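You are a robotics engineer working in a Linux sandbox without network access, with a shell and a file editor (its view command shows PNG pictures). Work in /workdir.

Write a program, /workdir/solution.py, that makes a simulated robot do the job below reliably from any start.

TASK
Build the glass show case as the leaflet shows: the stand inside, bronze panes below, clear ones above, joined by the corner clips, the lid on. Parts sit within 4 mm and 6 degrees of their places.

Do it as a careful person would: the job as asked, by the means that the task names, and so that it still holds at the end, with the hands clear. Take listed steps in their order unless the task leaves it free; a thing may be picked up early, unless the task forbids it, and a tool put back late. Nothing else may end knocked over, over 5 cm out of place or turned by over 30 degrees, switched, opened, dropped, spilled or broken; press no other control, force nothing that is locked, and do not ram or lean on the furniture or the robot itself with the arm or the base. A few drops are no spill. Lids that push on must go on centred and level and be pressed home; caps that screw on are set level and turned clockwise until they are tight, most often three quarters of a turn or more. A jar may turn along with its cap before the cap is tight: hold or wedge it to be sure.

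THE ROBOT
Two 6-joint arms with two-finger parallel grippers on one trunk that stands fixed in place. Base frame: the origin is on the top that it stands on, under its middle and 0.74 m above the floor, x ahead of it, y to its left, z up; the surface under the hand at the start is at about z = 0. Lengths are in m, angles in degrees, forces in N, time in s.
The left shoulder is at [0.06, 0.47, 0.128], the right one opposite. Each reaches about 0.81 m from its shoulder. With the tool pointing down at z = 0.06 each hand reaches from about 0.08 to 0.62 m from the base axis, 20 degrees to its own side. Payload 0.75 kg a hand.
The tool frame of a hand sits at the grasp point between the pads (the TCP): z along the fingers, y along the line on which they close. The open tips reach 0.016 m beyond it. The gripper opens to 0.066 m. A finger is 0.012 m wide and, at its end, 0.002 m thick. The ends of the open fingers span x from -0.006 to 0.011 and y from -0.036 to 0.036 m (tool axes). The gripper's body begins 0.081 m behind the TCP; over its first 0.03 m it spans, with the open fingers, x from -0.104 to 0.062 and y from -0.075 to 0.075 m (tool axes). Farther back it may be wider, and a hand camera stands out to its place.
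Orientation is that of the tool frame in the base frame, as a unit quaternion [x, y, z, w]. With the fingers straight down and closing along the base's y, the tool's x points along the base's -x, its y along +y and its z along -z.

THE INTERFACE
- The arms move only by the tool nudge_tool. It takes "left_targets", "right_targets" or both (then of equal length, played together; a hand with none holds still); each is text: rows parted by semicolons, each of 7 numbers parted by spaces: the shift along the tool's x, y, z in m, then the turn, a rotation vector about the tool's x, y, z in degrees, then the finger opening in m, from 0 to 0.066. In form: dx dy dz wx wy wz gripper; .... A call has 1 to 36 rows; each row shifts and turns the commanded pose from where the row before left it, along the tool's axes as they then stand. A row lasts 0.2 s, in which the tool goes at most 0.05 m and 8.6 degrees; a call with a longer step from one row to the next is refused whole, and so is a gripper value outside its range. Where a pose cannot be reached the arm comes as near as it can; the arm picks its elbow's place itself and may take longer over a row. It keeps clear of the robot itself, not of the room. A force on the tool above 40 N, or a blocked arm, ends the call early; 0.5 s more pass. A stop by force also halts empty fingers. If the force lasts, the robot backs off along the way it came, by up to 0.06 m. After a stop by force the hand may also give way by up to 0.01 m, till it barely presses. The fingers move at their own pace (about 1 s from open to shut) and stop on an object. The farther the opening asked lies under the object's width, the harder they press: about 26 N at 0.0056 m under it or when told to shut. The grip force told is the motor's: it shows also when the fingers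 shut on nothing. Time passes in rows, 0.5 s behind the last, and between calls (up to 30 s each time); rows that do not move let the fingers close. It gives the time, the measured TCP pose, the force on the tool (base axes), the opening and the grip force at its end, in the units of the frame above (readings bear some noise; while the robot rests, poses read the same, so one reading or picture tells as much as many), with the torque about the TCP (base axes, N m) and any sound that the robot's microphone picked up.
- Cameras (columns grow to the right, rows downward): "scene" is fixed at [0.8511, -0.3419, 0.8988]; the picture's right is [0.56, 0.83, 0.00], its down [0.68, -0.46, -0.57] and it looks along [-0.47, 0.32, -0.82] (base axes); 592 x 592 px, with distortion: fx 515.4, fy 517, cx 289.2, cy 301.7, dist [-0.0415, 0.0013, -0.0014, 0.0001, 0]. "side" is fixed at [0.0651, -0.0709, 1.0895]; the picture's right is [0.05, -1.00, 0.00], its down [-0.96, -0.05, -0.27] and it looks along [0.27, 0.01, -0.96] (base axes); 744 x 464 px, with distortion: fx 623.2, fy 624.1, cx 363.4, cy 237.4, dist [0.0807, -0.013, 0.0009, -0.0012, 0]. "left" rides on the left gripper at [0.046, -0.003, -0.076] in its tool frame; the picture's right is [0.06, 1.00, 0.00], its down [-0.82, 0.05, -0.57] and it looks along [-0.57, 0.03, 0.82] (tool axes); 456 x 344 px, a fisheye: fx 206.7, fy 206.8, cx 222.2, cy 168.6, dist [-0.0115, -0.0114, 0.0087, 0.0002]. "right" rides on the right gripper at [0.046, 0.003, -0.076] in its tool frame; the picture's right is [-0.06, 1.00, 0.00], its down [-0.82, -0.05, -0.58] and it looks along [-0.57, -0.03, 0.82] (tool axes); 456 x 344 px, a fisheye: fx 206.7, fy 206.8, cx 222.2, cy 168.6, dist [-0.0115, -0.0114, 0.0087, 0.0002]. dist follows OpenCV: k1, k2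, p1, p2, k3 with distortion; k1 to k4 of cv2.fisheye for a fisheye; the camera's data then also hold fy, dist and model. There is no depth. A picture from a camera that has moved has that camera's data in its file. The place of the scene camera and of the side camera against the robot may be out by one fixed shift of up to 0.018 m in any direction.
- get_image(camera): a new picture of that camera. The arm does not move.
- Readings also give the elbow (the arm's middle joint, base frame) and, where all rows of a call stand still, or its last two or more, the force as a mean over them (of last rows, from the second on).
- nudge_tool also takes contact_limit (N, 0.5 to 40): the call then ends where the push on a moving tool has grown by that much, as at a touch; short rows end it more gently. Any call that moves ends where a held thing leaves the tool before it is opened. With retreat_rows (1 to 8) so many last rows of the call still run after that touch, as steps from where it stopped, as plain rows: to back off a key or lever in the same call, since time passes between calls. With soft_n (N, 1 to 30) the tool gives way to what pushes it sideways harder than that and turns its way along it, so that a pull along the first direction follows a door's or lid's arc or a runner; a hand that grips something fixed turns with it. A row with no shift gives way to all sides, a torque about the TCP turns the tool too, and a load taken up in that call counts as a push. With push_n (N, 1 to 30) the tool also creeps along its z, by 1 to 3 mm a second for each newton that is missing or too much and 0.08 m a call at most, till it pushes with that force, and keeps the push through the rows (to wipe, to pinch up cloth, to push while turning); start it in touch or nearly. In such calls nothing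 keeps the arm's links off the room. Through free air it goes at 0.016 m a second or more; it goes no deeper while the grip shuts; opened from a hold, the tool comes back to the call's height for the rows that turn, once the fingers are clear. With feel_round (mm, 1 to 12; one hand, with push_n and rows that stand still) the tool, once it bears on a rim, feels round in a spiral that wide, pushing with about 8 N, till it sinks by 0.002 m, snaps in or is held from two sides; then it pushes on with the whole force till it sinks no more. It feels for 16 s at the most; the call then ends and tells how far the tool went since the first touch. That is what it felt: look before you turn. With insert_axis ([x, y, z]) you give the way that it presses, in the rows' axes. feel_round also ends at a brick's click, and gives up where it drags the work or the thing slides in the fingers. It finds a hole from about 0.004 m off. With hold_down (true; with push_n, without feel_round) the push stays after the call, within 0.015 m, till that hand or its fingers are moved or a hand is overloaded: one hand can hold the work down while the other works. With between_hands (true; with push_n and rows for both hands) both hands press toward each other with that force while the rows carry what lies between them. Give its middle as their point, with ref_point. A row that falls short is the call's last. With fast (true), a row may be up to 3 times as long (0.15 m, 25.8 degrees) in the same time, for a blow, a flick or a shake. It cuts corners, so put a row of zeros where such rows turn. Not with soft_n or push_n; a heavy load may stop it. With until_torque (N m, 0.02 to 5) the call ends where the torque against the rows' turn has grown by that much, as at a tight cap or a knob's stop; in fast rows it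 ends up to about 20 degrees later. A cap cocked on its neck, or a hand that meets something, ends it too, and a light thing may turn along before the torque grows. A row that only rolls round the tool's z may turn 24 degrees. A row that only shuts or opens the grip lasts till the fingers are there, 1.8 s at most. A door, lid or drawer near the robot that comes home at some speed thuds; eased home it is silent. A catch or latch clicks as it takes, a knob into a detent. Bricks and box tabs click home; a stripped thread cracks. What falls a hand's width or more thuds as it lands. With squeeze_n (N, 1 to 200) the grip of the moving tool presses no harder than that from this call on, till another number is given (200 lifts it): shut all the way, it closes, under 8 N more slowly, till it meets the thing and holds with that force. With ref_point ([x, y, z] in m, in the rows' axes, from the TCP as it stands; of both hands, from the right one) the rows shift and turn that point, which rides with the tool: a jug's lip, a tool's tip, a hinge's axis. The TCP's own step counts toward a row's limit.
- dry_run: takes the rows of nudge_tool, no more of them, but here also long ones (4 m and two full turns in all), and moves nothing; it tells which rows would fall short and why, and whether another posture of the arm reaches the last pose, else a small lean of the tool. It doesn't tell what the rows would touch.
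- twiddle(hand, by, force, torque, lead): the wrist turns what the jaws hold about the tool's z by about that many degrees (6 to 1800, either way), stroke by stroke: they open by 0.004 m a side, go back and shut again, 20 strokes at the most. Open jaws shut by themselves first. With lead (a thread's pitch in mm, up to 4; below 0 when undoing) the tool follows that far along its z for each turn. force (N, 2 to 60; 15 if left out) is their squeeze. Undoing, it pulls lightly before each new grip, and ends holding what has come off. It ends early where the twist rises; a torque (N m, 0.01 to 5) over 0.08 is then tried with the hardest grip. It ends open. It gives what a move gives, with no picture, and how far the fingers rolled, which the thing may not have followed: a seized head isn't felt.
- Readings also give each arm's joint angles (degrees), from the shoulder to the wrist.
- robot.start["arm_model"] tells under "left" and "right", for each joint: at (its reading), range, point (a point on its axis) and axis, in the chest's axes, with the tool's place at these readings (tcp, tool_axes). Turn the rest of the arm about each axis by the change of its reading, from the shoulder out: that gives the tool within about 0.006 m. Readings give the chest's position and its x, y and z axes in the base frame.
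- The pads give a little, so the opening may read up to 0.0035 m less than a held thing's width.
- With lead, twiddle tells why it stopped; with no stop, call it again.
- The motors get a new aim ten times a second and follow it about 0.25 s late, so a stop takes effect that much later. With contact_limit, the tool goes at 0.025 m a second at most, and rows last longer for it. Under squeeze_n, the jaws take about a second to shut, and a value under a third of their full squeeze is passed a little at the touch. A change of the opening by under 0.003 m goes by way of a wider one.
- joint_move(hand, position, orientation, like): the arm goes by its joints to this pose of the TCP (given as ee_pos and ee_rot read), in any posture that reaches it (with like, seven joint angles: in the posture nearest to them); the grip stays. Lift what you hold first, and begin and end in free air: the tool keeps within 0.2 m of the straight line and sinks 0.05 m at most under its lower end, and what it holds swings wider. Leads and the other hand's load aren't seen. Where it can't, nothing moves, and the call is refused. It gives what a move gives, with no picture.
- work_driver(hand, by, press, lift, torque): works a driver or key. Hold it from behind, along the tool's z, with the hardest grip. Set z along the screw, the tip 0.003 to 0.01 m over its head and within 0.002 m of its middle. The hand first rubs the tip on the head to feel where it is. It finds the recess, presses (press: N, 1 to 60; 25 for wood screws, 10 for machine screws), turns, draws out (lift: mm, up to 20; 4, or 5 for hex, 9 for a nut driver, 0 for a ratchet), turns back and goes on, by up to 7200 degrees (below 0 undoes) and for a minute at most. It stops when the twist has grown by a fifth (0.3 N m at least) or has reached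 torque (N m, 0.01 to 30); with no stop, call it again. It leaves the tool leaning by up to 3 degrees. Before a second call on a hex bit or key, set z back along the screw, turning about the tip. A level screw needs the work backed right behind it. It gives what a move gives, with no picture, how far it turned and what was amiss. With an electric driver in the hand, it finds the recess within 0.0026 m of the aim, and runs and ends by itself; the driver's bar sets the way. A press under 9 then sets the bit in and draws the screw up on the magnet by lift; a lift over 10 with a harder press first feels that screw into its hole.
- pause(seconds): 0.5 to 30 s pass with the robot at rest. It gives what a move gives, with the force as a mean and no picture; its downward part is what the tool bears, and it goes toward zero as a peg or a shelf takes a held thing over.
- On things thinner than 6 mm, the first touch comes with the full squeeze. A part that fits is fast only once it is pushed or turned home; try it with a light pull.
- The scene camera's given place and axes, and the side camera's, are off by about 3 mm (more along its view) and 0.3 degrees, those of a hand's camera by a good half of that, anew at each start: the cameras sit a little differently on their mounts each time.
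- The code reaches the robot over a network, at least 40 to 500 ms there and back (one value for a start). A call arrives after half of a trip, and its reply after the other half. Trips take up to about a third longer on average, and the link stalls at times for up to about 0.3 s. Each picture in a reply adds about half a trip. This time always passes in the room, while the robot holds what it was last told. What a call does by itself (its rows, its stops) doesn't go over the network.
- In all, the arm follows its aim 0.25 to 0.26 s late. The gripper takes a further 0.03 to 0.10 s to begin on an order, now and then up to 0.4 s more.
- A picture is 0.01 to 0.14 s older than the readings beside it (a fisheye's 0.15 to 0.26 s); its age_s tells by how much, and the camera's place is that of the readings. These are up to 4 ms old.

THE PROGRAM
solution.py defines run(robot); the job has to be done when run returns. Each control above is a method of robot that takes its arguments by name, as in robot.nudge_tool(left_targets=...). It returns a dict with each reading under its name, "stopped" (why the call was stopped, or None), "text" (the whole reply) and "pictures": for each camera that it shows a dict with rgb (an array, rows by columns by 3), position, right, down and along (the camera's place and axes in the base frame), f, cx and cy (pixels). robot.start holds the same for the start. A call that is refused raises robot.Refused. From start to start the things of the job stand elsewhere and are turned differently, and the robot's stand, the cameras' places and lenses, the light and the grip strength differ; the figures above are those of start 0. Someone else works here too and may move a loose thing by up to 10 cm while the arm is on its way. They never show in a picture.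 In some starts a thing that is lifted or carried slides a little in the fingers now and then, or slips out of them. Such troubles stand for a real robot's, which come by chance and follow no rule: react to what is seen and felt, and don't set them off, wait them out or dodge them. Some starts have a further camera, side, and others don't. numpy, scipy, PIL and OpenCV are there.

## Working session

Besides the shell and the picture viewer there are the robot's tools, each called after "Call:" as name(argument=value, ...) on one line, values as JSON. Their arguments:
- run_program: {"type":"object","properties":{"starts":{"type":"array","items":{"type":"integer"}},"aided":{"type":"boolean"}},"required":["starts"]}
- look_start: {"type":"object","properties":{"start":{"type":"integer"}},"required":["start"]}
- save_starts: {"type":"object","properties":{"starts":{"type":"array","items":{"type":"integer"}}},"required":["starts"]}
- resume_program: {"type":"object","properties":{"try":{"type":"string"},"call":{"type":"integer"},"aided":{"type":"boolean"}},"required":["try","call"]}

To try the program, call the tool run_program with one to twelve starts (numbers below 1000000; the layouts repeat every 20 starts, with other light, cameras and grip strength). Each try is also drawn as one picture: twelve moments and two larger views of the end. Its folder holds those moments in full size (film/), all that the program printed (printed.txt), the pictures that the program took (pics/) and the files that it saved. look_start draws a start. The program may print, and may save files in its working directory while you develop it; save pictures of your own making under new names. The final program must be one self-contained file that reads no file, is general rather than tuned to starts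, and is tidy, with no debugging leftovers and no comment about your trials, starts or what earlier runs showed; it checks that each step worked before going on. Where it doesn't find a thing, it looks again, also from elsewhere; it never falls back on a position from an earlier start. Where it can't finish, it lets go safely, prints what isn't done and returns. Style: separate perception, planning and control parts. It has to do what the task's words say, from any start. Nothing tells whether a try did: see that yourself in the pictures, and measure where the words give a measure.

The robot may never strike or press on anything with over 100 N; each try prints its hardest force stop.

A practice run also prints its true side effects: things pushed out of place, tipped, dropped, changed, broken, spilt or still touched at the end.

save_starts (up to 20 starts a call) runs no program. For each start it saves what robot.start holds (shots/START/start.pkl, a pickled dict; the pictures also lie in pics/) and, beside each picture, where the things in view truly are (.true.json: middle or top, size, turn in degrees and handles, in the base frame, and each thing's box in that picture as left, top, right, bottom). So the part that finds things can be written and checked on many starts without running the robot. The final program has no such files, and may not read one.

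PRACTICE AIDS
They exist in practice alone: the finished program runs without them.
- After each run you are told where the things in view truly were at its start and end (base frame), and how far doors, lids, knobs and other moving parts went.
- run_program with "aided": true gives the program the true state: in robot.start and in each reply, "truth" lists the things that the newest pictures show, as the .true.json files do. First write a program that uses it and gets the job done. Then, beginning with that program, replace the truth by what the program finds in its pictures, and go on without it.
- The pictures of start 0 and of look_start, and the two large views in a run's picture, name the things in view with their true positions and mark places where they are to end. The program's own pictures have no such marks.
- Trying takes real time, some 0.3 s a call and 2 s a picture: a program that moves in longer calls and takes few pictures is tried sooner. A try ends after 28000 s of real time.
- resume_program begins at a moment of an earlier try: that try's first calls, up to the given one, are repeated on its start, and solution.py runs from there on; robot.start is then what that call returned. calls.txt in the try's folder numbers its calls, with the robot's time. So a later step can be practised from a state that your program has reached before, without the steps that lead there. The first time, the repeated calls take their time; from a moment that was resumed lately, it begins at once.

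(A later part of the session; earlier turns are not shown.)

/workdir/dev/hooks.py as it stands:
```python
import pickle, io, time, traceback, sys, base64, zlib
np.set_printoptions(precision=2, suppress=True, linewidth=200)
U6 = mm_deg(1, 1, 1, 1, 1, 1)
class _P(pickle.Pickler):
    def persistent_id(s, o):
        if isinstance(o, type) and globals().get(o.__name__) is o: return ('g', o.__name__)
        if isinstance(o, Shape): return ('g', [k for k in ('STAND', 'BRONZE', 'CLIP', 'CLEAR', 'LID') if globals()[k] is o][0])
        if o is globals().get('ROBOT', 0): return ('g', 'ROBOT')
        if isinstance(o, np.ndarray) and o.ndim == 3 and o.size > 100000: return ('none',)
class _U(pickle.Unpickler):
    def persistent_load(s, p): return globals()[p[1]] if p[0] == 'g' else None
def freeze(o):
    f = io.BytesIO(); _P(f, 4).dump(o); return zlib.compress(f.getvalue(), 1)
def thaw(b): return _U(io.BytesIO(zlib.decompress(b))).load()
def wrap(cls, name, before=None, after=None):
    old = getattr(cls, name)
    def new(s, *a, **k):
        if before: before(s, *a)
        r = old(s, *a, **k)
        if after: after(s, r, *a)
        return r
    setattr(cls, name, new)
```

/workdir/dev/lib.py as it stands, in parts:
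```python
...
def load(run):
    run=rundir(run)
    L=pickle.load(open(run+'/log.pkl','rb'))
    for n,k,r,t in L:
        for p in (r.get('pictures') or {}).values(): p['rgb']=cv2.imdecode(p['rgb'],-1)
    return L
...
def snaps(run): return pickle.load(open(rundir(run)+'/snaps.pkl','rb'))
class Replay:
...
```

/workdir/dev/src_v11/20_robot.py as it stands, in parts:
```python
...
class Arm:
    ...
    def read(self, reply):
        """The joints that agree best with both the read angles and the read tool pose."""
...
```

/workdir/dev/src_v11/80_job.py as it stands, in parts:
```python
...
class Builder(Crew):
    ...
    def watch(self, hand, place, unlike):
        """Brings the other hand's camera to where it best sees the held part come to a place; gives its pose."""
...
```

```bash
cd /workdir; cat src/50_world.py
```

```text
# ======================================================================================
# Perception: what is where
# ======================================================================================

class Trouble(Exception):
    """A step could not be done as planned."""


class Hopeless(Exception):
    """The job cannot be finished."""


class Part:
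    """One piece of the case. It is racked, lies about, is held, or is built in and then has a place."""

    def __init__(self, shape, pose, racked=False):
        self.shape, self.pose, self.racked = shape, pose, racked
        self.place = self.holder = None
        self.failures, self.recognised = [], True
        self.tired = self.shifted = self.found_again = False

    def body(self):
        return self.shape.body.at(self.pose)

    def solid(self):
        return self.shape.solid.at(self.pose)

    def level(self):
        return self.body().points[:, 2].min()

    def top(self):
        return self.body().points[:, 2].max()

    def height_over(self, seat):
        return (apply(inverse(seat) @ self.pose, self.shape.keys) - self.shape.keys)[:, 2].max()

    def sideways_of(self, place):
        """How far its middle and its top are beside where they belong."""
        points = self.shape.body.points
        points = np.array([points.mean(0), points[points[:, 2] > points[:, 2].max() - MM].mean(0)])
        return np.linalg.norm((apply(self.pose, points) - apply(place, points))[:, :2], axis=1).max()

    def lying_spread(self, shifted):
        """The spread of its pose when it may have slid by some millimetres; on the board's edge it may also tilt."""
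        points = self.body().points
        on_edge = np.ptp(ground_under(points + 4 * MM * NORMALS[:, None])) > 0
        sigmas = mm_deg(shifted, shifted, *((1, 2, 2) if on_edge else (0.5, 0.5, 0.5)), 5)
        return spread_about(self.pose, frame(None, points.mean(0)), sigmas)

    def rest(self):
        """The index of the rest that is nearest to how it lies."""
        ups = np.array([[(rest @ twin)[2, :3] for twin in self.shape.twins] for rest in self.shape.rests])
        return (ups @ self.pose[2, :3]).max(1).argmax()


class World:
    """The parts that are known, and the space in which missing ones may be."""

    ANYWHERE = box((-300, 400), (-700, 700), (0, 75))

    def __init__(self, base):
        self.base = base
        self.parts = [Part(shape, pose, racked=True) for shape, pose in RACK_SLOTS]
        self.untouched, self.forgotten = set(self.parts), []
        self.unexplored = [self.ANYWHERE]

    def landmarks(self):
        return [(BENCH, np.eye(4))] + [(part.shape, part.pose) for part in self.parts if part in self.untouched]

    def obstacles(self, without=()):
        parts = [part.body() for part in self.parts if part not in without]
        return union([BENCH.body, TRUNK.at(self.base)] + parts + self.unexplored)

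    def hiders(self, without=()):
        parts = [part.solid() for part in self.parts if part.shape.opaque and part not in without]
        return union([BENCH.hiders, TRUNK.at(self.base)] + parts)

    def known(self, without=()):
        """Everything that may be seen on the board and the table, apart from the robot's arms."""
        parts = [part.solid() for part in self.parts if part not in without]
        return union([BENCH.fittings, union([TRUNK, FEET]).at(self.base)] + parts)

    def spare(self, shape):
        return [part for part in self.parts if part.shape is shape and part.place is None]

    def lacks(self, shape):
        return sum(part.shape is shape for part in self.parts) < len(shape.places)

    def lacking(self):
        return [shape for shape in BUILD_ORDER if self.lacks(shape)]

    def forget(self, part):
        """Gives up what is known of a part. Until it is found, it may be where it was, below that, or lie anywhere."""
        points = part.body().points
        self.parts.remove(part)
        self.forgotten.append(part)
        self.unexplored += [self.ANYWHERE, hull(np.r_[points, points * (1, 1, 0)] / MM)]

    def forgotten_at(self, shape, pose):
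        return [part for part in self.forgotten if part.shape is shape and shape.apart(part.pose, pose) < 7 * MM]

    def add(self, part):
        for earlier in self.forgotten_at(part.shape, part.pose):
            part.failures, part.found_again = earlier.failures, True
        self.parts.append(part)

    def free_slots(self):
        taken = [part.pose[:3, 3] for part in self.parts if part.racked]
        return [pose for _, pose in RACK_SLOTS if all(np.abs(pose[:3, 3] - other).max() > 0.02 for other in taken)]

    def lying_near(self, part, distance):
        """The other loose parts within some distance of one, the nearest first."""
        gaps = {other: other.body().gaps(part.body()).min() for other in self.parts if other.shape.rests and other.place is None}
        return [other for other in sorted(gaps, key=gaps.get) if other is not part and gaps[other] < distance]

    def next_shape(self):
        return next((shape for shape in BUILD_ORDER if self.open_places(shape)), None)

    def built(self):
        return [part for part in self.parts if part.place is not None]

    def open_places(self, shape):
        taken = [part.place[:3, 3] for part in self.built() if part.shape is shape]
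        return [place for place in shape.places if all(np.abs(place[:3, 3] - other).max() > MM for other in taken)]

    def bearers(self, shape, place):
        """The built-in parts that a part goes into or onto at this place, each with the key that meets it."""
        return [(part, key) for key in apply(place, shape.keys) for part in self.built() if part.shape is not shape
                and shape.body.at(place).gaps(part.shape.body.at(part.place)).min() < 2 * MM
                and part.shape.body.at(part.place).hides(key, key[None] + MM * EZ, 3 * MM)[0]]

    def seat_for(self, shape, place):
        """The place, moved along with the parts that bear it as they now stand."""
        rows, misses = [np.diag(1 / mm_deg(5, 5, 5, 0.3, 0.3, 1.5))], [np.zeros(6)]
        for part, key in self.bearers(shape, place):
            weights = part.shape.binds[:, None] * part.place[:3, :3].T / (0.5 * MM)
            rows.append(weights @ swing([key - place[:3, 3]])[0])
            misses.append(weights @ (apply(part.pose @ inverse(part.place), key) - key))
        return nudged(place, np.linalg.lstsq(np.concatenate(rows), np.concatenate(misses), rcond=None)[0])


def find_base(view):
    """The robot's base frame within the case frame, from where the tan board lies on the green table; or None."""
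    cell, half = 0.004, 0.48
    x, y = np.meshgrid(np.arange(-0.45, 1.15, cell), np.arange(-0.85, 0.85, cell), indexing="ij")
    pixels = view.project(np.stack([x, y, np.full(x.shape, BOARD_TOP)], -1), view.read_pose)
    tan, green = (np.linalg.norm(tints(view.colours(pixels)) - tint, axis=-1) < 0.19 for tint in (TAN, GREEN))
    evidence = ((tan * 1.0 - green) * view.inside(pixels)).astype(np.float32)
    grid = np.stack(np.meshgrid(*[np.arange(-half, half, cell)] * 2, [0.0], indexing="ij"), -1)[:, :, 0]
    matches = []
    for yaw in np.arange(-44, 45, 2) * DEG:
        u, v, _ = np.moveaxis(grid @ rot(EZ, yaw), -1, 0)
        outside = np.maximum(np.abs(u - 0.03) - 0.165, np.abs(v) - 0.42)
        felt = np.maximum(np.abs(u), np.abs(v)) < 0.055
        template = ((outside < 0) * 1.0 - (outside >= 0) * (outside < 0.04) - 2.0 * felt).astype(np.float32)
        _, score, _, (column, row) = cv2.minMaxLoc(cv2.matchTemplate(evidence, template, cv2.TM_CCORR))
        matches.append((score / np.abs(template).sum(), x[row, 0] + half, y[0, column] + half, yaw))
    _, case_x, case_y, yaw = max(matches)
    base = inverse(shift(case_x, case_y, 0) @ turn(EZ, yaw))
    spread = mm_deg(12, 12, 12, *((2, 2, 2) if view.fisheye else (0.4, 0.4, 1.2)))
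    fit = Fit(lambda x: [Sighting(view, BENCH, motion(x * spread) @ base @ view.read_pose)], 6,
              lambda x: BENCH.hiders, (20, 6, 3), 3000)
    view.pose = motion(fit.x * spread) @ base @ view.read_pose
    step = fit.x * spread * (1, 1, 0, 0, 0, 1)
    return motion(step) @ base if fit.support()[0] > 0.3 else None


def locate_robot(robot):
    """The robot's base frame within the case frame, from the first picture in which the bench is recognised."""
    cameras = [camera for camera in ("scene", "side", *SIDES) if camera in robot.start["pictures"]]
    fresh = (robot.get_image(camera=camera)["pictures"][camera] for camera in cameras)
    for picture in itertools.chain((robot.start["pictures"][camera] for camera in cameras), fresh):
        base = find_base(View(picture))
        if base is not None:
            return base
    raise Hopeless("no camera shows the board with the plinth")


class Sight:
    """Takes pictures, works out where each was taken from, and measures parts in them."""

    VIEW_NOISE = mm_deg(0.5, 0.5, 0.5, 0.1, 0.1, 0.1)
    SEAT_NOISE = mm_deg(0.2, 0.2, 0.2, 0.03, 0.03, 0.03)

    def __init__(self, robot, world, hands):
        self.robot, self.world, self.hands = robot, world, hands

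    def look(self, hand):
        """A picture from a hand's camera. If the bench is recognised in it, that also calibrates the arm."""
        view = View(self.robot.get_image(camera=hand.side)["pictures"][hand.side], hand.lens.gains)
        if hand.part is None and hand.width > 0.02:
            self.find_seat(hand, view)
        view.hand = hand
        view.pose, view.spread, _ = hand.expect_camera(self.VIEW_NOISE)
        others = [other.outline() for other in self.hands if other is not hand]
        view.blockers = union([hand.in_own_sight(hand.width)] + [body.at(inverse(view.pose)) for body in others])
        if not self.find_camera(hand, view, self.VIEW_NOISE):
            self.find_camera(hand, view, 9 * self.VIEW_NOISE)
        return view

    def find_camera(self, hand, view, noise):
        """Fits the camera's pose to the landmarks; tells whether they were recognised."""
        landmarks, hiders = self.world.landmarks(), self.world.hiders()
        pose, spread, _ = forecast = hand.expect_camera(noise)
        doubt = view.doubt(spread, 0.2)
        reaches, tries, least = ((int(min(3 * doubt, 50)), 9, 3), 20000, (0.48, 100)) if doubt > 6 else ((7, 3), 600, (0.35, 15))
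        fit = Fit(lambda x: [Sighting(view, shape, pose @ motion(spread @ x), at) for shape, at in landmarks], 6,
                  lambda x: hiders, reaches, tries)
        recognised = np.greater(fit.support(), least).all()
        if recognised:
            view.pose, view.spread = pose @ motion(spread @ fit.x), spread @ np.linalg.cholesky(fit.covariance)
            hand.model.learn(forecast, fit, self.VIEW_NOISE)
            hand.carry()
        return recognised

    def find_seat(self, hand, view):
        model, shape = hand.model, Fingers(hand.width)
        seat, spread, _ = forecast = model.expect(model.seat, self.SEAT_NOISE)
        fit = Fit(lambda x: [Sighting(view, shape, seat @ motion(spread @ x))], 6, lambda x: None,
                  (14, 4) if np.abs(spread).max() > 1.2 * MM else (4,), 600)
        if fit.support()[0] > 0.6:
            model.learn(forecast, fit, self.SEAT_NOISE)

    def measure(self, views, guesses, reach=9):
        """Fits parts to pictures. guesses: for each part a pose, and its spread along the part's own axes.

        Gives for each part its pose, the share of its edges that were found and their number, also for the last view alone.
        """
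        parts = list(guesses)
        still = self.world.hiders(parts)
        riders = {view.hand.part: index for index, view in enumerate(views) if view.hand is not None}

        def poses(x):
            steps = x[len(views):].reshape(-1, 6)
            cameras = [view.pose @ motion(view.spread @ step) for view, step in zip(views, steps)]
            found = [pose @ motion(spread @ step) for (pose, spread), step in zip(guesses.values(), steps[len(views):])]
            return cameras, [cameras[riders[part]] @ inverse(views[riders[part]].pose) @ pose if part in riders else pose
                             for part, pose in zip(parts, found)]

        def layout(x):
            cameras, found = poses(x)
            return [Sighting(view, part.shape, camera, pose, part.shape.swell * blur)
                    for part, pose in zip(parts, found) for view, camera, blur in zip(views, cameras, x)]

        def hiders(x):
            return union([still] + [part.shape.solid.at(pose) for part, pose in zip(parts, poses(x)[1]) if part.shape.opaque])

        fit = Fit(layout, 7 * len(views) + 6 * len(parts), hiders, (reach, 5, 3) if reach > 9 else (reach, 3), 300 * reach)
        probes = np.arange(len(parts) * len(views)).reshape(len(parts), -1)
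        return {part: Finding(pose, *fit.support(own), fit.support(own[-1:])) for part, pose, own in zip(parts, poses(fit.x)[1], probes)}


Finding = collections.namedtuple("Finding", "pose support count in_last_view")


def spread_about(pose, pivot, sigmas):
    """The spread of a part's pose, in its own axes, from independent shifts and turns along a pivot's axes."""
    relative = inverse(pose) @ pivot
    rotation = relative[:3, :3]
    return np.block([[rotation, np.cross(relative[:3, 3], rotation.T).T], [np.zeros((3, 3)), rotation]]) * sigmas
```

```bash
cd /workdir; grep -n "TROUBLE" -B8 runs/026_start352/trace.txt | grep -v "judged\|meas " | cut -c1-170 | tail -50; echo ------; grep -n "TROUBLE the left arm: out" -B8 -A4 runs/026_start470/trace.txt | grep -v "judged\|meas " | cut -c1-170
```

```text
69-22 EXPLORED lid 76.9 -412.6 15.4 | stand 231.6 374.6 0.2 | clip -0.4 406.6 31.7 | clip 70.7 285.8 31.4 | clip 64.9 425.4 31.3 | clip -26.6 300.0 31.3
70-22 recover
71-22 FETCH stand left from 231.6 374.6 0.2 rest 0 lean 0 t 166
72-23    moved l 12 off 1.4 -0.9 3.1 -0.1 -0.7 -0.0 
75:24 TROUBLE the stand is not where it was
--
140-67    moved l 7 off 0.6 -0.7 1.3 -0.2 -0.2 0.2 
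141-69    moved l 4 off 0.3 -0.2 -2.8 0.2 0.3 -0.0 
142-70   slide 0.0
143-71    moved l 3 off 0.6 0.5 -1.2 0.2 -0.2 0.2 
144-72   slide 0.0
145-72 DELIVER left to -0.0 -61.0 27.3 final cost 0.7 lean 30
146-72 insert
147-74    moved r 38 off -0.1 -0.7 1.5 -0.0 -0.1 0.1 
148:74 TROUBLE there is no free way for the left arm
--
335-168    moved l 7 off 1.1 -0.2 1.6 -0.0 -0.1 -0.1 
336-170    moved l 4 off -0.2 1.0 -2.0 0.1 -0.1 0.0 
337-171   slide 15.0
338-172    moved l 2 off -0.5 0.9 0.7 0.1 -0.2 -0.0 contact
339-173    moved l 2 off 2.0 1.0 5.3 -0.3 -0.7 0.1 contact
340-173 let_go
341-175    moved l 4 off 1.4 -0.3 1.2 -0.0 -0.3 -0.0 
342:175 TROUBLE the bronze pane lay badly in the fingers
--
535-279    moved l 6 off 0.6 -0.1 1.8 -0.0 0.1 0.3 
536-281    moved l 5 off 0.2 0.8 -0.6 0.3 0.2 0.1 
539-282    hold 0.3 -0.7 1.0 -0.8 0.5 0.8
540-282 DELIVER left to 61.0 61.0 138.0 final cost 0.2 lean 0
541-282 insert
542-283    moved l 22 off 1.6 0.2 0.6 0.2 -0.1 0.0 
543:284 TROUBLE the right arm refused a move: row 4 steps farther than a row can; nothing moved
544-284 recover
545-284 DELIVER left to 61.0 61.0 138.0 final cost 0.2 lean 1
546-284 insert
547-285    moved l 1 off 0.2 -0.1 -1.1 0.3 0.2 -0.1 
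548:286 TROUBLE the right arm refused a move: row 4 steps farther than a row can; nothing moved
------
553-338    moved l 6 off 3.0 -0.5 -4.1 0.5 0.0 0.4 
556-340 CHECKED clip 0.0 -0.2 0.2 -0.3 0.1 -0.1
557-340 FETCH clip left from -41.3 461.5 5.9 rest 1 lean 0 t 1059
558-341    moved l 23 off -5.1 -0.1 -0.1 0.0 0.2 -0.0 
561:344 TROUBLE the left arm: out of reach
562-344 recover
563-345    moved l 19 off -1.4 2.8 -5.4 0.2 0.7 0.1 contact
564-345 search
565-346    moved l 2 off -1.4 1.1 -3.9 0.3 0.4 -0.0 
--
581-353 FETCH clip left from -41.0 460.5 6.1 rest 1 lean 0 t 1095
582:355 TROUBLE the left arm: out of reach
583-355 recover
584-355 FETCH clip left from -41.0 460.5 6.1 rest 1 lean 30 t 1109
585-356    moved l 30 off -0.1 0.7 -0.2 0.1 -0.1 -0.0 
586-357   unlocated left
```

```bash
cd /workdir; cat dev/lib.py; ls dev; cat src/60_planning.py src/65_choices.py
```

```text
import os; os.environ["OMP_NUM_THREADS"]="1"; os.environ["OPENBLAS_NUM_THREADS"]="1"
import glob,pickle,time,sys
for f in sorted(glob.glob('/workdir/src/*.py')): exec(compile(open(f).read(),f,'exec'))
exec(open('/workdir/dev/hooks.py').read())
def save(name,imgs,cols=2):
    h=max(i.shape[0] for i in imgs);w=max(i.shape[1] for i in imgs);rows=(len(imgs)+cols-1)//cols
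    W=np.zeros((rows*h,cols*w,3),np.uint8)
    for k,i in enumerate(imgs): W[k//cols*h:k//cols*h+i.shape[0],k%cols*w:k%cols*w+i.shape[1]]=i
    cv2.imwrite(name,W[...,::-1])
def show(view,fit=None,scale=2,gamma=.7,crop=None,pts=None):
    img=cv2.resize((255*(view.rgb.clip(0,255)/255)**gamma).astype(np.uint8),None,fx=scale,fy=scale,interpolation=cv2.INTER_CUBIC)
    def dot(u,col):
        u=(u+.5)*scale-.5
        if np.abs(u).max()<5000: cv2.circle(img,(int(u[0]*16),int(u[1]*16)),14 if scale>1.5 else 9,col,-1,cv2.LINE_AA,4)
    if fit is not None:
        k=0
        for p in fit.probes:
            n=len(p.points)
            if p.view is view:
                mv=(fit.offsets-fit.misses)[k:k+n,0]; hit=(fit.strengths*np.exp(-.5*(fit.misses/.9)**2))[k:k+n].max(1,initial=0)
                for u,h in zip(p.pixels+mv[:,None]*p.normals,hit): dot(u,(0,80,255) if h>.4 else (255,0,0))
            k+=n
    if pts is not None:
        for u in view.project(pts): dot(u,(255,0,255))
    if crop is not None:
        x0,y0,x1,y1=[int(c*scale) for c in crop]; img=img[max(y0,0):y1,max(x0,0):x1]
    return img
def tool_of(r,h): return frame(Rotation.from_quat(r[h+'_ee_rot']).as_matrix(),r[h+'_ee_pos'])

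def load(run):
    run=rundir(run)
    L=pickle.load(open(run+'/log.pkl','rb'))
    for n,k,r,t in L:
        for p in (r.get('pictures') or {}).values(): p['rgb']=cv2.imdecode(p['rgb'],-1)
    return L
def rectify(v,T,us,vs,step,grid,gamma=.5):
    a,b=np.meshgrid(np.arange(*us,step),np.arange(*vs,step));u=v.project(apply(T,np.stack([a,b,a*0],-1)*MM))
    im=(255*(v.colours(u,v.rgb).clip(0,255)/255)**gamma*v.inside(u,0)[...,None]).astype(np.uint8)
    for g in range(-2000,2000,grid):
        if us[0]<=g<us[1]: c=int((g-us[0])/step);im[::4,c]=(255,0,0);cv2.putText(im,str(g),(c+1,10),0,.35,(255,0,0))
        if vs[0]<=g<vs[1]: c=int((g-vs[0])/step);im[c,::4]=(255,0,0);cv2.putText(im,str(g),(0,c-1),0,.35,(255,0,0))
    return im

import json
def rundir(run):
    if isinstance(run,str) and ':' in run: return '/workdir/runs/%03d_start%s'%(int(run.split(':')[0]),run.split(':')[1])
    return sorted(glob.glob('/workdir/runs/%03d_*'%run))[0] if not isinstance(run,str) else run
def snaps(run): return pickle.load(open(rundir(run)+'/snaps.pkl','rb'))
class Replay:
    def __init__(s,L,i=0): s.L,s.i,s.start=L,i,L[0][2]
    def get_image(s,camera):
        s.i+=1;assert s.L[s.i][0]=='get_image',s.L[s.i][0];return s.L[s.i][2]
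def refill(v,L):
    c=L[v.index][1]['camera'];w=View(L[v.index][2]['pictures'][c],v.gains if hasattr(v,'gains') else white_balance(start_of(3)['pictures'][c]));v.rgb,v.smooth=w.rgb,w.smooth;return v
FITS=[]
wrap(Fit,'__init__',None,lambda s,*a:(FITS.append(s),FITS.__delitem__(slice(0,-20))))
def start_of(n): return pickle.load(open(f'/workdir/shots/{n}/start.pkl','rb'))
def truth_of(n): return [t for f in glob.glob(f'/workdir/shots/{n}/pics/*.true.json') for t in json.load(open(f))['things']]

wrap(Sight,'find_camera',None,lambda s,r,h,v,n:setattr(v,'located',r))
def _calstate(s,d):
    s.__dict__.update(d)
    if 'lessons' not in d:
        I=np.linalg.inv(s.covariance);w,V=np.linalg.eigh(I-np.eye(24));A=(V*np.sqrt(w.clip(1e-6))).T
        s.lessons=list(np.c_[A,np.linalg.solve(A.T,I@s.x)].reshape(4,6,25));s.TOO_ODD=1e9
Calibration.__setstate__=_calstate
base.py
bench.py
clipP.pkl
cliptest.py
crops.py
cuetest.py
depth.py
det.py
det2.py
e1.py
e2.py
e3.py
e4.py
ed.py
enters.pkl
enters.py
fails.py
feat.py
feat2.py
featfit.py
featfit2.py
final_v1.py
held_LID.pkl
heldtest.py
holdjumps.py
hooks.py
ikfit.py
inhand.py
jumps.py
kin.py
lagfit.py
lessons.py
lessons2.py
lib.py
lib_old.py
lifttest.py
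logger.py
meas.py
mk.sh
mkres.py
mkviews.py
mon.sh
monte.py
paneplan.py
perview.py
pic.py
pix.py
pixplot.py
plan.py
pp.py
redet.py
relook.py
remeas.py
res.py
servo.py
slides.py
slidetest.py
slipview.py
src_old
src_v1
src_v10
src_v11
src_v2
src_v3
src_v4
src_v5
src_v6
src_v7
src_v8
src_v9
standprior.py
t.py
t10.py
t11.py
t12.py
t13.py
t14.py
t2.py
t3.py
t4.py
t5.py
t6.py
t7.py
t8.py
t9.py
tally.py
tr.py
truth.py
truthparts.py
unloc.py
unused.py
views
vis0.py
vlib.py
w106.bin
w128.bin
w149.bin
w192.bin
w20.bin
w213.bin
w237.bin
w259.bin
w340.bin
w341.bin
w342.bin
w345.bin
w346.bin
w348.bin
w349.bin
w350.bin
w359.bin
w41.bin
w62.bin
w84.bin
x1.py
x2.py
x3.py
x4.py
x5.py
x6.py
x7.py
x_depth.py
# ======================================================================================
# Planning: postures and routes
# ======================================================================================

JOINT_TRAVEL = np.array([0.45, 0.45, 0.35, 0.2, 0.25, 0.12])
EASY_LOW, EASY_HIGH = np.radians([-150, -95, 27, -160, 16, -166]), np.radians([150, 65, 165, 160, 119, 166])


def posture(hand, tool):
    """The joints for a tool pose, if they keep clear of the arm's limits and singularities; else None."""
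    joints = hand.model.solve(tool)
    return joints if joints is not None and (joints > EASY_LOW).all() and (joints < EASY_HIGH).all() else None


def travel(one, other):
    return np.linalg.norm((one - other) * JOINT_TRAVEL, axis=-1)


class Room:
    """The free space for one hand, at one finger opening and with one load, among fixed obstacles."""

    MARGIN = 16 * MM
    ALLOWANCE = np.array([0, 4, 0, 4, 4, 4, 4, 4, 6, 6, 6]) * MM

    def __init__(self, hand, obstacles, width, load=None):
        self.hand, self.obstacles, self.width, self.load = hand, obstacles, width, load

    def gaps(self, joints):
        """The distances of the arm's and the load's pieces from the obstacles and from the arm itself."""
        links = self.hand.model.links(joints)
        limbs = union([TURRET.at(links[0])] + [limb.at(links[index]) for index, limb in LIMBS])
        gaps = [outline(links, self.width).gaps(self.obstacles) - self.ALLOWANCE[:, None], FRONT.at(links[6]).gaps(limbs) + 12 * MM]
        if self.load is not None:
            gaps.append(self.load.at(links[6]).gaps(union([self.obstacles, limbs])))
        return np.concatenate([gap.ravel() for gap in gaps])

    def clearance(self, joints):
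        return self.gaps(joints).min()

    def route(self, start, goal):
        """Joint waypoints from start to goal, by way of a lazily checked road map; None if there is no way."""
        ends = np.minimum(self.gaps(start), self.gaps(goal))
        needed = np.minimum(self.MARGIN, ends - 0.25 * np.abs(ends) - 0.5 * MM)
        downs = np.array([self.hand.arm.tool(joints)[2, :3] for joints in (start, goal)])
        sway = np.arccos(np.clip(downs[0] @ downs[1], -1, 1)) + 50 * DEG

        def free(joints):
            down = self.hand.arm.tool(joints)[2, :3]
            steady = self.load is None or np.arccos(np.clip(downs @ down, -1, 1)).sum() < sway
            return steady and (self.gaps(joints) > needed).all()

        @functools.lru_cache(maxsize=None)
        def passable(one, other):
            count = int(travel(nodes[one], nodes[other]) / 0.012) + 2
            shares = sorted(range(1, count), key=lambda k: -(k & -k))
            return all(free(nodes[one] + (nodes[other] - nodes[one]) * share / count) for share in shares)

        nodes, tools = [start, goal], [self.hand.model.tool(start + share * (goal - start)) for share in (0, 1, 0.5, 0.25, 0.75)]
        straight = [nudged(tools[0], share * offset(*tools[:2])) for share in (0.2, 0.4, 0.6, 0.8)]
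        for batch in ((), self.waypoints(tools), self.waypoints(straight), self.strays(start, goal)):
            nodes += [joints for joints in batch if joints is not None and free(joints)]
            path = shortest_path(travel(np.array(nodes)[:, None], np.array(nodes)) + 0.05, passable)
            if path is not None:
                return [nodes[index] for index in path[1:]]
        return None

    def drawn_back(self, tool, rise, pull):
        """A tool pose, but higher and nearer to the shoulder."""
        inward = unit((apply(self.hand.model.base(), self.hand.arm.shoulder) - tool[:3, 3]) * (1, 1, 0))
        return shift(*(rise * EZ + pull * inward)) @ tool

    def waypoints(self, tools):
        for tool, rise, pull in itertools.product(tools, (0, 0.04, 0.09, 0.15, 0.23), (0, 0.06, 0.14, 0.24)):
            if rise + pull > 0:
                yield posture(self.hand, self.drawn_back(tool, rise, pull))

    def strays(self, start, goal):
        random = np.random.default_rng(0)
        for _ in range(260):
            shares = np.clip(random.uniform(-0.4, 1.4) + random.normal(0, (0, 0, 0, 0.2, 0.2, 0.5)), 0, 1)
            size = random.uniform(0.1, 1)
            tool = self.drawn_back(self.hand.model.tool(start + shares * (goal - start)), *size * random.uniform((0, -0.05), (0.3, 0.25)))
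            yield posture(self.hand, nudged(tool, size * random.normal(0, mm_deg(60, 60, 10, 12, 12, 20))))


def shortest_path(lengths, passable):
    """The nodes from node 0 to node 1; edges are only checked once they lie on the shortest way."""
    while True:
        before = dijkstra(lengths, indices=1, return_predecessors=True)[1]
        if before[0] < 0:
            return None
        path = [0]
        while path[-1] != 1:
            path.append(before[path[-1]])
        blocked = next((edge for edge in zip(path, path[1:]) if not passable(*sorted(edge))), None)
        if blocked is None:
            return path
        lengths[blocked] = lengths[blocked[::-1]] = 0


def tool_looking(eye, target, roll):
    """The tool pose whose camera lies at eye and sees the target just beyond the fingertips."""
    along = unit(target - eye)
    side = unit(np.cross(along, EZ + 0.01 * EX))
    rotation = np.c_[np.cross(side, along), side, along] @ rot(EZ, roll) @ rot(EY, 17 * DEG)
    return frame(rotation, eye) @ shift(-0.0465, 0, 0.0764)


def vantages(hand, room, target, distances, elevations, turns=16):
    """Free postures from which the hand's camera looks at the target, each with the effort of going there."""
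    for distance, elevation, k in itertools.product(distances, elevations, range(turns)):
        eye = target + distance * rot(EZ, 2 * np.pi * k / turns) @ rot(EY, -elevation * DEG) @ EX
        postures = (posture(hand, tool_looking(eye, target, roll * DEG)) for roll in (0, 90, 180, 270))
        efforts = [(travel(joints, hand.joints) + 0.12 * awkwardness(joints), joints) for joints in postures if joints is not None]
        yield from itertools.islice((way for way in cheapest_first(efforts) if room.clearance(way[1]) > room.MARGIN), 1)


def cheapest_first(ways):
    return sorted(ways, key=lambda way: way[0])


def awkwardness(joints):
    """How near a posture is to a stretched elbow and to the wrist's limits, where the arm is least exact."""
    elbow, twist, pitch, roll = np.degrees(joints[2:])
    excess = [(60 - elbow) / 20, (pitch - 103) / 15, (35 - pitch) / 15, (abs(roll) - 145) / 20, (abs(twist) - 120) / 30]
    return (np.maximum(excess, 0) ** 2).sum()


def sameness(target, camera, others):
    """By what angle a camera looks at the target too much like the most similar of some other cameras."""
    sights = unit([target - pose[:3, 3] for pose in [camera, *others]])
    return np.maximum(0, 40 * DEG - np.arccos(np.clip(sights[1:] @ sights[0], -1, 1))).max(initial=0)


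def watching(hand, room, hiders, points, doubts, unlike):
    """Postures from which the hand's camera best tells where some points lie, the best first.

    doubts: for each part that bears on the points its shape, its pose and the information that there is on the pose.
    """
    def cost(effort, joints):
        camera, variance = hand.model.camera(joints), 0
        for shape, pose, known in doubts:
            near = points[np.argsort(np.linalg.norm(points - shape.body.at(pose).points.mean(0), axis=1))]
            levers = swing(apply(inverse(pose), near if shape is doubts[0][0] else near[:1]))
            covariance = np.linalg.inv(known + hand.lens.information(camera, shape, pose, hiders))
            variance += np.einsum("nij,jk,nik,i->n", levers, covariance, levers, (1, 1, 0.3)).mean()
        return np.log(variance) + 0.4 * effort + 2 * sameness(points.mean(0), camera, unlike)

    ways = vantages(hand, room, points.mean(0), (0.16, 0.2, 0.25, 0.31), (12, 25, 38, 52, 68))
    return [joints for _, joints in cheapest_first((cost(effort, joints), joints) for effort, joints in ways)]


Transfer = collections.namedtuple("Transfer", "cost hand grip goal final passing", defaults=(None,) * 5)
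Passing = collections.namedtuple("Passing", "giver grip pose")
NO_WAY = Transfer(np.inf)
LIFT, STAND_OFF = 34 * MM, 42 * MM


def headroom(part_top, tool, width):
    """How far the hand must rise for its fingertips to clear a height."""
    return part_top + 14 * MM - apply(tool, fingers(round(width / MM)).points)[:, 2].min()


def opening_for(shape, grip):
    return min(WIDE_OPEN, grip.width + shape.play)


class Planner:
    """Chooses the hand, the grip and the goal for moving one part."""

    def __init__(self, world, hands, part):
        self.world, self.hands, self.part, self.shape = world, hands, part, part.shape
        self.obstacles = world.obstacles([part])
        self.known, self.barred = {}, []

    def strain(self, hand, grip, pose, carried):
        """The cost of reaching down to a part in this pose, and of holding it this much higher; inf if it cannot be."""
        tool, opening = pose @ grip.tool, opening_for(self.shape, grip)
        key = (hand.side, grip.width, carried, (tool.round(4) + 0).tobytes())
            self.known[key] = np.inf
            low = posture(hand, tool) if tool[2, 2] < -0.3 and abs(tool[2, 1]) < 0.2 else None
            if low is not None:
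                rise = max(carried, headroom(apply(pose, self.shape.body.points)[:, 2].max(), tool, opening))
                high = posture(hand, raised(tool, rise))
                room = Room(hand, self.obstacles, opening)
                clearance = -1 if high is None else min(room.clearance(low), room.clearance(high))
                if clearance > 2 * MM:
                    lean = np.arccos(min(1, -tool[2, 2]))
                    self.known[key] = awkwardness(low) + (4 * MM / clearance) ** 2 + 0.7 * lean ** 2 + 0.2 * awkwardness(high)

    def carried(self, final):
        """How high over its goal the part arrives."""
        return self.shape.depth + 29 * MM if final else LIFT

    def holds(self, pose=None):
        """The ways in which the part can be taken where it is, or in another pose; each a cost, a hand and a grip."""
        if pose is None and self.part.holder is not None:
            return [(0, self.part.holder, self.part.holder.present_grip())]
        pose = self.part.pose if pose is None else pose
        ways = [(self.strain(hand, grip, pose, LIFT) + self.reluctance(hand, grip, pose), hand, grip)
                for hand in self.hands for grip in self.shape.grips]
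        return cheapest_first(way for way in ways if way[0] < np.inf)

    def reluctance(self, hand, grip, pose):
        """The cost of reaching across the case, of a makeshift grip, and of grips like those that led nowhere."""
        across = pose[1, 3] * hand.arm.shoulder[1] < 0
        alike = [np.inf if grip is way.grip else 0.4 for way in self.barred + self.part.failures if way.hand is hand]
        return 1.2 * across + self.shape.makeshift(grip) + sum(alike)

    def has_route(self, transfer):
        hand, grip = transfer.hand, transfer.grip
        start = raised(self.part.pose, LIFT) if transfer.passing is None else transfer.passing.pose
        start = hand.joints if hand is self.part.holder else posture(hand, start @ grip.tool)
        goal = posture(hand, raised(transfer.goal @ grip.tool, self.carried(transfer.final)))
        return Room(hand, self.obstacles, grip.width, self.shape.body.at(inverse(grip.tool))).route(start, goal) is not None

    def best(self, holds, poses, final):
        """The best way from one of the holds to one of the poses, however the part is turned in it."""
        best, goals = NO_WAY, [pose @ twin for pose in poses for twin in self.shape.twins]
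        if self.part.holder is not None:
            tried = [way.goal for way in self.barred + [way for way in self.part.failures if not way.final]]
            goals = [goal for goal in goals if not any(np.allclose(goal, other) for other in tried)]
        for cost, hand, grip in holds:
            if 0.6 * cost < best.cost:
                for goal in goals:
                    total = 0.6 * cost + self.strain(hand, grip, goal, self.carried(final))
                    if total < best.cost:
                        best = Transfer(total, hand, grip, goal, final)
        return best

    def direct(self, place, pose=None):
        return self.best([hold for hold in self.holds(pose) if not self.shape.makeshift(hold[2])], [place], True)

    def free_spots(self):
        """Where the part could be set down, the best first."""
        radius = max(np.linalg.norm(self.shape.body.at(rest).points[:, :2], axis=1).max() for rest in self.shape.rests)
        others = union([self.world.known([self.part]), BENCH.walls])
        shoulders = np.array([apply(hand.model.base(), hand.arm.shoulder)[:2] for hand in self.hands])
        spots = []
        for x, y in corners(np.arange(-0.2, 0.33, 0.02), np.arange(-0.54, 0.55, 0.02)):
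            reach = np.linalg.norm(shoulders - (x, y), axis=1).min()
            if 0.2 < reach < 0.48:
                column = cylinder(radius / MM + 8, 0, 60, 8).at(shift(x, y, 0))
                heights, room = ground_under(column.points), column.gaps(others).min()
                if np.ptp(heights) == 0 and room > 8 * MM:
                    way = np.linalg.norm(self.part.pose[:2, 3] - (x, y))
                    spots.append((abs(reach - 0.32) + 0.2 * way - 2 * min(room, 0.06) - heights[0], x, y, heights[0]))
        chosen = []
        for _, *spot in sorted(spots):
            if all(np.linalg.norm(np.subtract(spot, other)) > 0.07 for other in chosen):
                chosen.append(spot)
        return chosen[:4]

    def resting_poses(self, spot):
        """Poses in which the part could be left at a spot, each with the index of its rest."""
        return [(index, shift(*spot) @ turn(EZ, yaw * DEG) @ rest)
                for index, (rest, turns) in enumerate(zip(self.shape.rests, self.shape.turns)) for yaw in range(0, turns, 20)]

    def regrip(self, place):
        """A way to set the part down so that it can then be built in, or at least lies more nearly right."""
        holds, best = self.holds(), NO_WAY
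        now = len(self.shape.rests) - 1 if self.part.holder else self.part.rest()
        for spot in self.free_spots():
            for index, pose in self.resting_poses(spot):
                first = self.best(holds[:40], [pose], False) if index <= min(now, 1) else NO_WAY
                if first.cost < best.cost:
                    after = min(self.direct(place, pose).cost, 8 + 4 * index if index < now else np.inf)
                    best = min(best, first._replace(cost=first.cost + after), key=lambda way: way.cost)
            if best.cost < 5:
                break
        return best

    def put_away(self):
        """A way to be rid of the part: into a free slot of a rack, or onto a free spot, if need be as it lies or hangs."""
        options, holder = [self.world.free_slots()], self.part.holder
        if self.shape.rests:
            spots, hanging = self.free_spots(), resting(self.shape.body, turn(EY, np.pi) @ holder.hold if holder else self.part.pose)
            options = [[pose for spot in spots for index, pose in self.resting_poses(spot) if index < 2]]
            options += [[shift(*spot) @ turn(EZ, yaw * DEG) @ raised(hanging, drop) for spot in spots for yaw in range(0, 360, 45)]
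                        for drop in (0, 5 * MM, 12 * MM)]
        for poses in options:
            for _ in range(6):
                way = self.best(self.holds(), poses, False)
                if way.hand is None:
                    break
                if self.has_route(way):
                    return way
                self.barred.append(way)
        return NO_WAY

    def relay(self, place):
        """A way for one hand to bring the part and pass it in mid-air to the other, which builds it in."""
        def hand_at(grip):
            return union([fingers(round(opening_for(self.shape, grip) / MM)), PALM]).at(grip.tool)

        onward = [self.best([(self.reluctance(hand, grip, np.eye(4)), hand, grip)], [place], True)
                  for hand in self.hands for grip in self.shape.grips]
        pairs = [(way.cost + 0.6 * cost, way, giver, grip) for way in onward if way.cost < np.inf
                 for cost, giver, grip in self.holds()
                 if giver is not way.hand and hand_at(grip).gaps(hand_at(way.grip)).min() > 9 * MM]
        for cost, way, giver, grip in cheapest_first(pairs)[:6]:
            pose = self.meeting([(giver, grip), (way.hand, way.grip)])
            if pose is not None:
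                return way._replace(cost=cost + 2, passing=Passing(giver, grip, pose))
        return NO_WAY

    def meeting(self, grips):
        """A pose in mid-air in which both hands can hold the part, and can draw back from it; or None."""
        ways = []
        for x, y, z, yaw in corners((-0.15, -0.05, 0.05, 0.15), (-0.1, 0, 0.1), (0.1, 0.18, 0.26), range(0, 360, 15)):
            pose = shift(x, y, z) @ turn(EZ, yaw * DEG)
            postures = [[posture(hand, pose @ grip.tool @ shift(0, 0, -back)) for back in (0, STAND_OFF)] for hand, grip in grips]
            if all(joints is not None for pair in postures for joints in pair):
                ways.append((sum(awkwardness(joints) for pair in postures for joints in pair) + z + (abs(x) < 0.1), pose, postures))
        for _, pose, postures in cheapest_first(ways):
            arms = [outline(hand.model.links(pair[0]), 0.02) for (hand, _), pair in zip(grips, postures)]
            clear = [Room(hand, self.obstacles, 0.03).clearance(joints) for (hand, _), pair in zip(grips, postures) for joints in pair]
            if min(*clear, self.shape.body.at(pose).gaps(self.obstacles).min()) > 25 * MM and arms[0].gaps(arms[1]).min() > 8 * MM:
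                return pose
        return None


def choose(world, hands, parts):
    """Which of some parts of one shape to move next, and how."""
    shape = parts[0].shape
    planners, places = [Planner(world, hands, part) for part in parts], world.open_places(shape)
    for _ in range(10):
        ways = [[planner.direct(place) for place in places] for planner in planners]
        costs = np.minimum([[way.cost for way in row] for row in ways], 20)
        pairs = list(zip(*linear_sum_assignment(costs)))
        row, column = min(pairs, key=lambda pair: (costs[pair] > 10, pair[1] if isinstance(shape, Pane) else costs[pair]))
        way, planner = ways[row][column], planners[row]
        if way.cost > 6 or len(planner.barred) > 1:
            detour = planner.regrip(places[column]) if shape.rests else planner.relay(places[column])
            way = min(way._replace(cost=way.cost + 5 * len(planner.barred)), detour, key=lambda each: each.cost)
        if way.hand is None or planner.has_route(way):
            return planner.part, way
        planner.barred.append(way)
    return planner.part, NO_WAY


def make_room(world, hands, part):
    """For a loose part that cannot be moved as it should: which near part, or else itself, to shift to a free spot, and how."""
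    for each in world.lying_near(part, 0.04) + [part]:
        way = NO_WAY if each.shifted else Planner(world, hands, each).put_away()
        if way.hand is not None:
            each.shifted = True
            return each, way
    return part, NO_WAY
```

```bash
cd /workdir; cat > dev/t20.py <<'E'
exec(open('dev/lib.py').read())
L=load('26:352');S=snaps('26:352')
ROBOT=Replay(L,0)
class R:
    Refused=type('Refused',(Exception,),{})
    start=L[0][2]
    def nudge_tool(s,**k):
        for t in k.values():
            A=np.array([[float(x) for x in r.split()] for r in t.split(';')]);print(np.linalg.norm(A[:,:3],axis=1).round(3),np.linalg.norm(A[:,3:6],axis=1).round(1))
        raise SystemExit
ROBOT=R()
tag,i,b=[s for s in S if s[0]=='insert' and s[1]==284][0]
B,hand,place=thaw(b)
wrap(Hand,'play',lambda s,path,free:print(np.degrees(np.array([s.joints]+path[:6]))))
B.watch(hand,place,[])
E
python3 dev/t20.py; sed -n 1,200p runs/026_start470/calls.txt | head -0; python3 - <<'E'
import os;os.chdir('/workdir')
exec(open('dev/lib.py').read())
L=load('26:470')
for i in (341,343,344,345,354,355): print(i,L[i][0],L[i][2]['text'][:420].replace('\n',' | '));print()
E
```

```text
[[  88.62    8.58  118.12  -99.47   40.2   -56.79]
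 [  86.8     5.92  116.52  -95.45   38.17  -63.16]
 [  84.99    3.25  114.92  -91.42   36.14  -69.54]
 [  79.54    3.45  117.1   -99.04   31.88  -63.86]
 [  74.09    3.66  119.27 -106.67   27.62  -58.19]]
[0.01 0.03 0.03 0.05 0.03 0.  ] [1.4 0.  0.4 3.1 0.6 0. ]
341 nudge_tool clock: 708.3 | left_ee_pos: [0.2087, 0.4053, 0.0586] | left_ee_rot: [0.499, 0.866, -0.006, 0.016] | left_force: [4.2, -2.6, 0.6] | left_torque: [0.0, 0.12, 0.05] | left_width: 0.0274 | left_finger_force: 0.0 | left_joint angles: [22.4, -29.9, 0.0, 152.0, 1.1, 56.2, -38.1] | left_elbow: [-0.0325, 0.5063, 0.4193] | right_ee_pos: [0.2054, -0.1663, 0.1834] | right_ee_rot: [0.649, 0.596, 0.325, -0.344] | right_force: [0.3, -0.3, -0.4] | right_to

343 nudge_tool clock: 711.2 | left_ee_pos: [0.2115, 0.4045, 0.0379] | left_ee_rot: [0.516, 0.856, -0.005, 0.019] | left_force: [-0.4, -0.2, 2.1] | left_torque: [0.07, 0.12, 0.02] | left_width: 0.0274 | left_finger_force: 0.0 | left_joint angles: [22.2, -25.8, 0.0, 154.2, 1.2, 49.6, -40.8] | left_elbow: [-0.011, 0.4982, 0.4252] | left hand out of reach, approached as far as the arm can: row 6 (row 6: the arm would meet the robot's body; short by 0.00

344 joint_move clock: 712.2 | left_ee_pos: [0.2113, 0.4046, 0.0377] | left_ee_rot: [0.516, 0.856, -0.006, 0.018] | left_force: [0.7, -0.3, 0.7] | left_torque: [0.04, -0.05, -0.02] | left_width: 0.0274 | left_finger_force: 0.1 | left_joint angles: [22.2, -25.8, 0.0, 154.3, 1.2, 49.6, -40.8] | left_elbow: [-0.011, 0.4982, 0.4252] | right_ee_pos: [0.2054, -0.1663, 0.1834] | right_ee_rot: [0.649, 0.596, 0.325, -0.344] | right_force: [0.2, 0.3, 0.4] | right_to

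345 nudge_tool clock: 717.2 | left_ee_pos: [0.2101, 0.407, 0.1068] | left_ee_rot: [0.517, 0.856, -0.008, 0.012] | left_force: [1.0, -0.6, -3.5] | left_torque: [-0.02, -0.12, -0.01] | left_width: 0.0274 | left_finger_force: 0.0 | left_joint angles: [21.3, -35.2, 0.0, 144.9, 1.2, 69.1, -41.4] | left_elbow: [-0.057, 0.5186, 0.4078] | right_ee_pos: [0.2054, -0.1663, 0.1833] | right_ee_rot: [0.649, 0.595, 0.325, -0.345] | right_force: [-0.8, 0.3, -0.1] | right

354 nudge_tool clock: 745.9 | left_ee_pos: [0.2119, 0.4112, 0.0615] | left_ee_rot: [0.846, -0.534, 0.016, 0.006] | left_force: [-0.1, 0.2, 2.8] | left_torque: [0.05, 0.11, 0.0] | left_width: 0.0269 | left_finger_force: 0.1 | left_joint angles: [19.9, -30.1, 0.0, 151.5, 1.2, 56.9, 134.7] | left_elbow: [-0.0348, 0.5019, 0.4176] | left hand out of reach, approached as far as the arm can: row 35 (row 35: the arm would meet the robot's body; short by 0.0

355 joint_move clock: 746.9 | left_ee_pos: [0.2117, 0.4112, 0.0611] | left_ee_rot: [0.846, -0.533, 0.016, 0.006] | left_force: [0.8, -0.3, 0.6] | left_torque: [0.04, 0.07, 0.02] | left_width: 0.0269 | left_finger_force: 0.1 | left_joint angles: [19.9, -30.1, 0.0, 151.6, 1.3, 56.8, 134.8] | left_elbow: [-0.0328, 0.5051, 0.4173] | right_ee_pos: [0.2054, -0.1663, 0.1827] | right_ee_rot: [0.649, 0.595, 0.324, -0.345] | right_force: [0.7, 0.5, 0.0] | right_tor
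```

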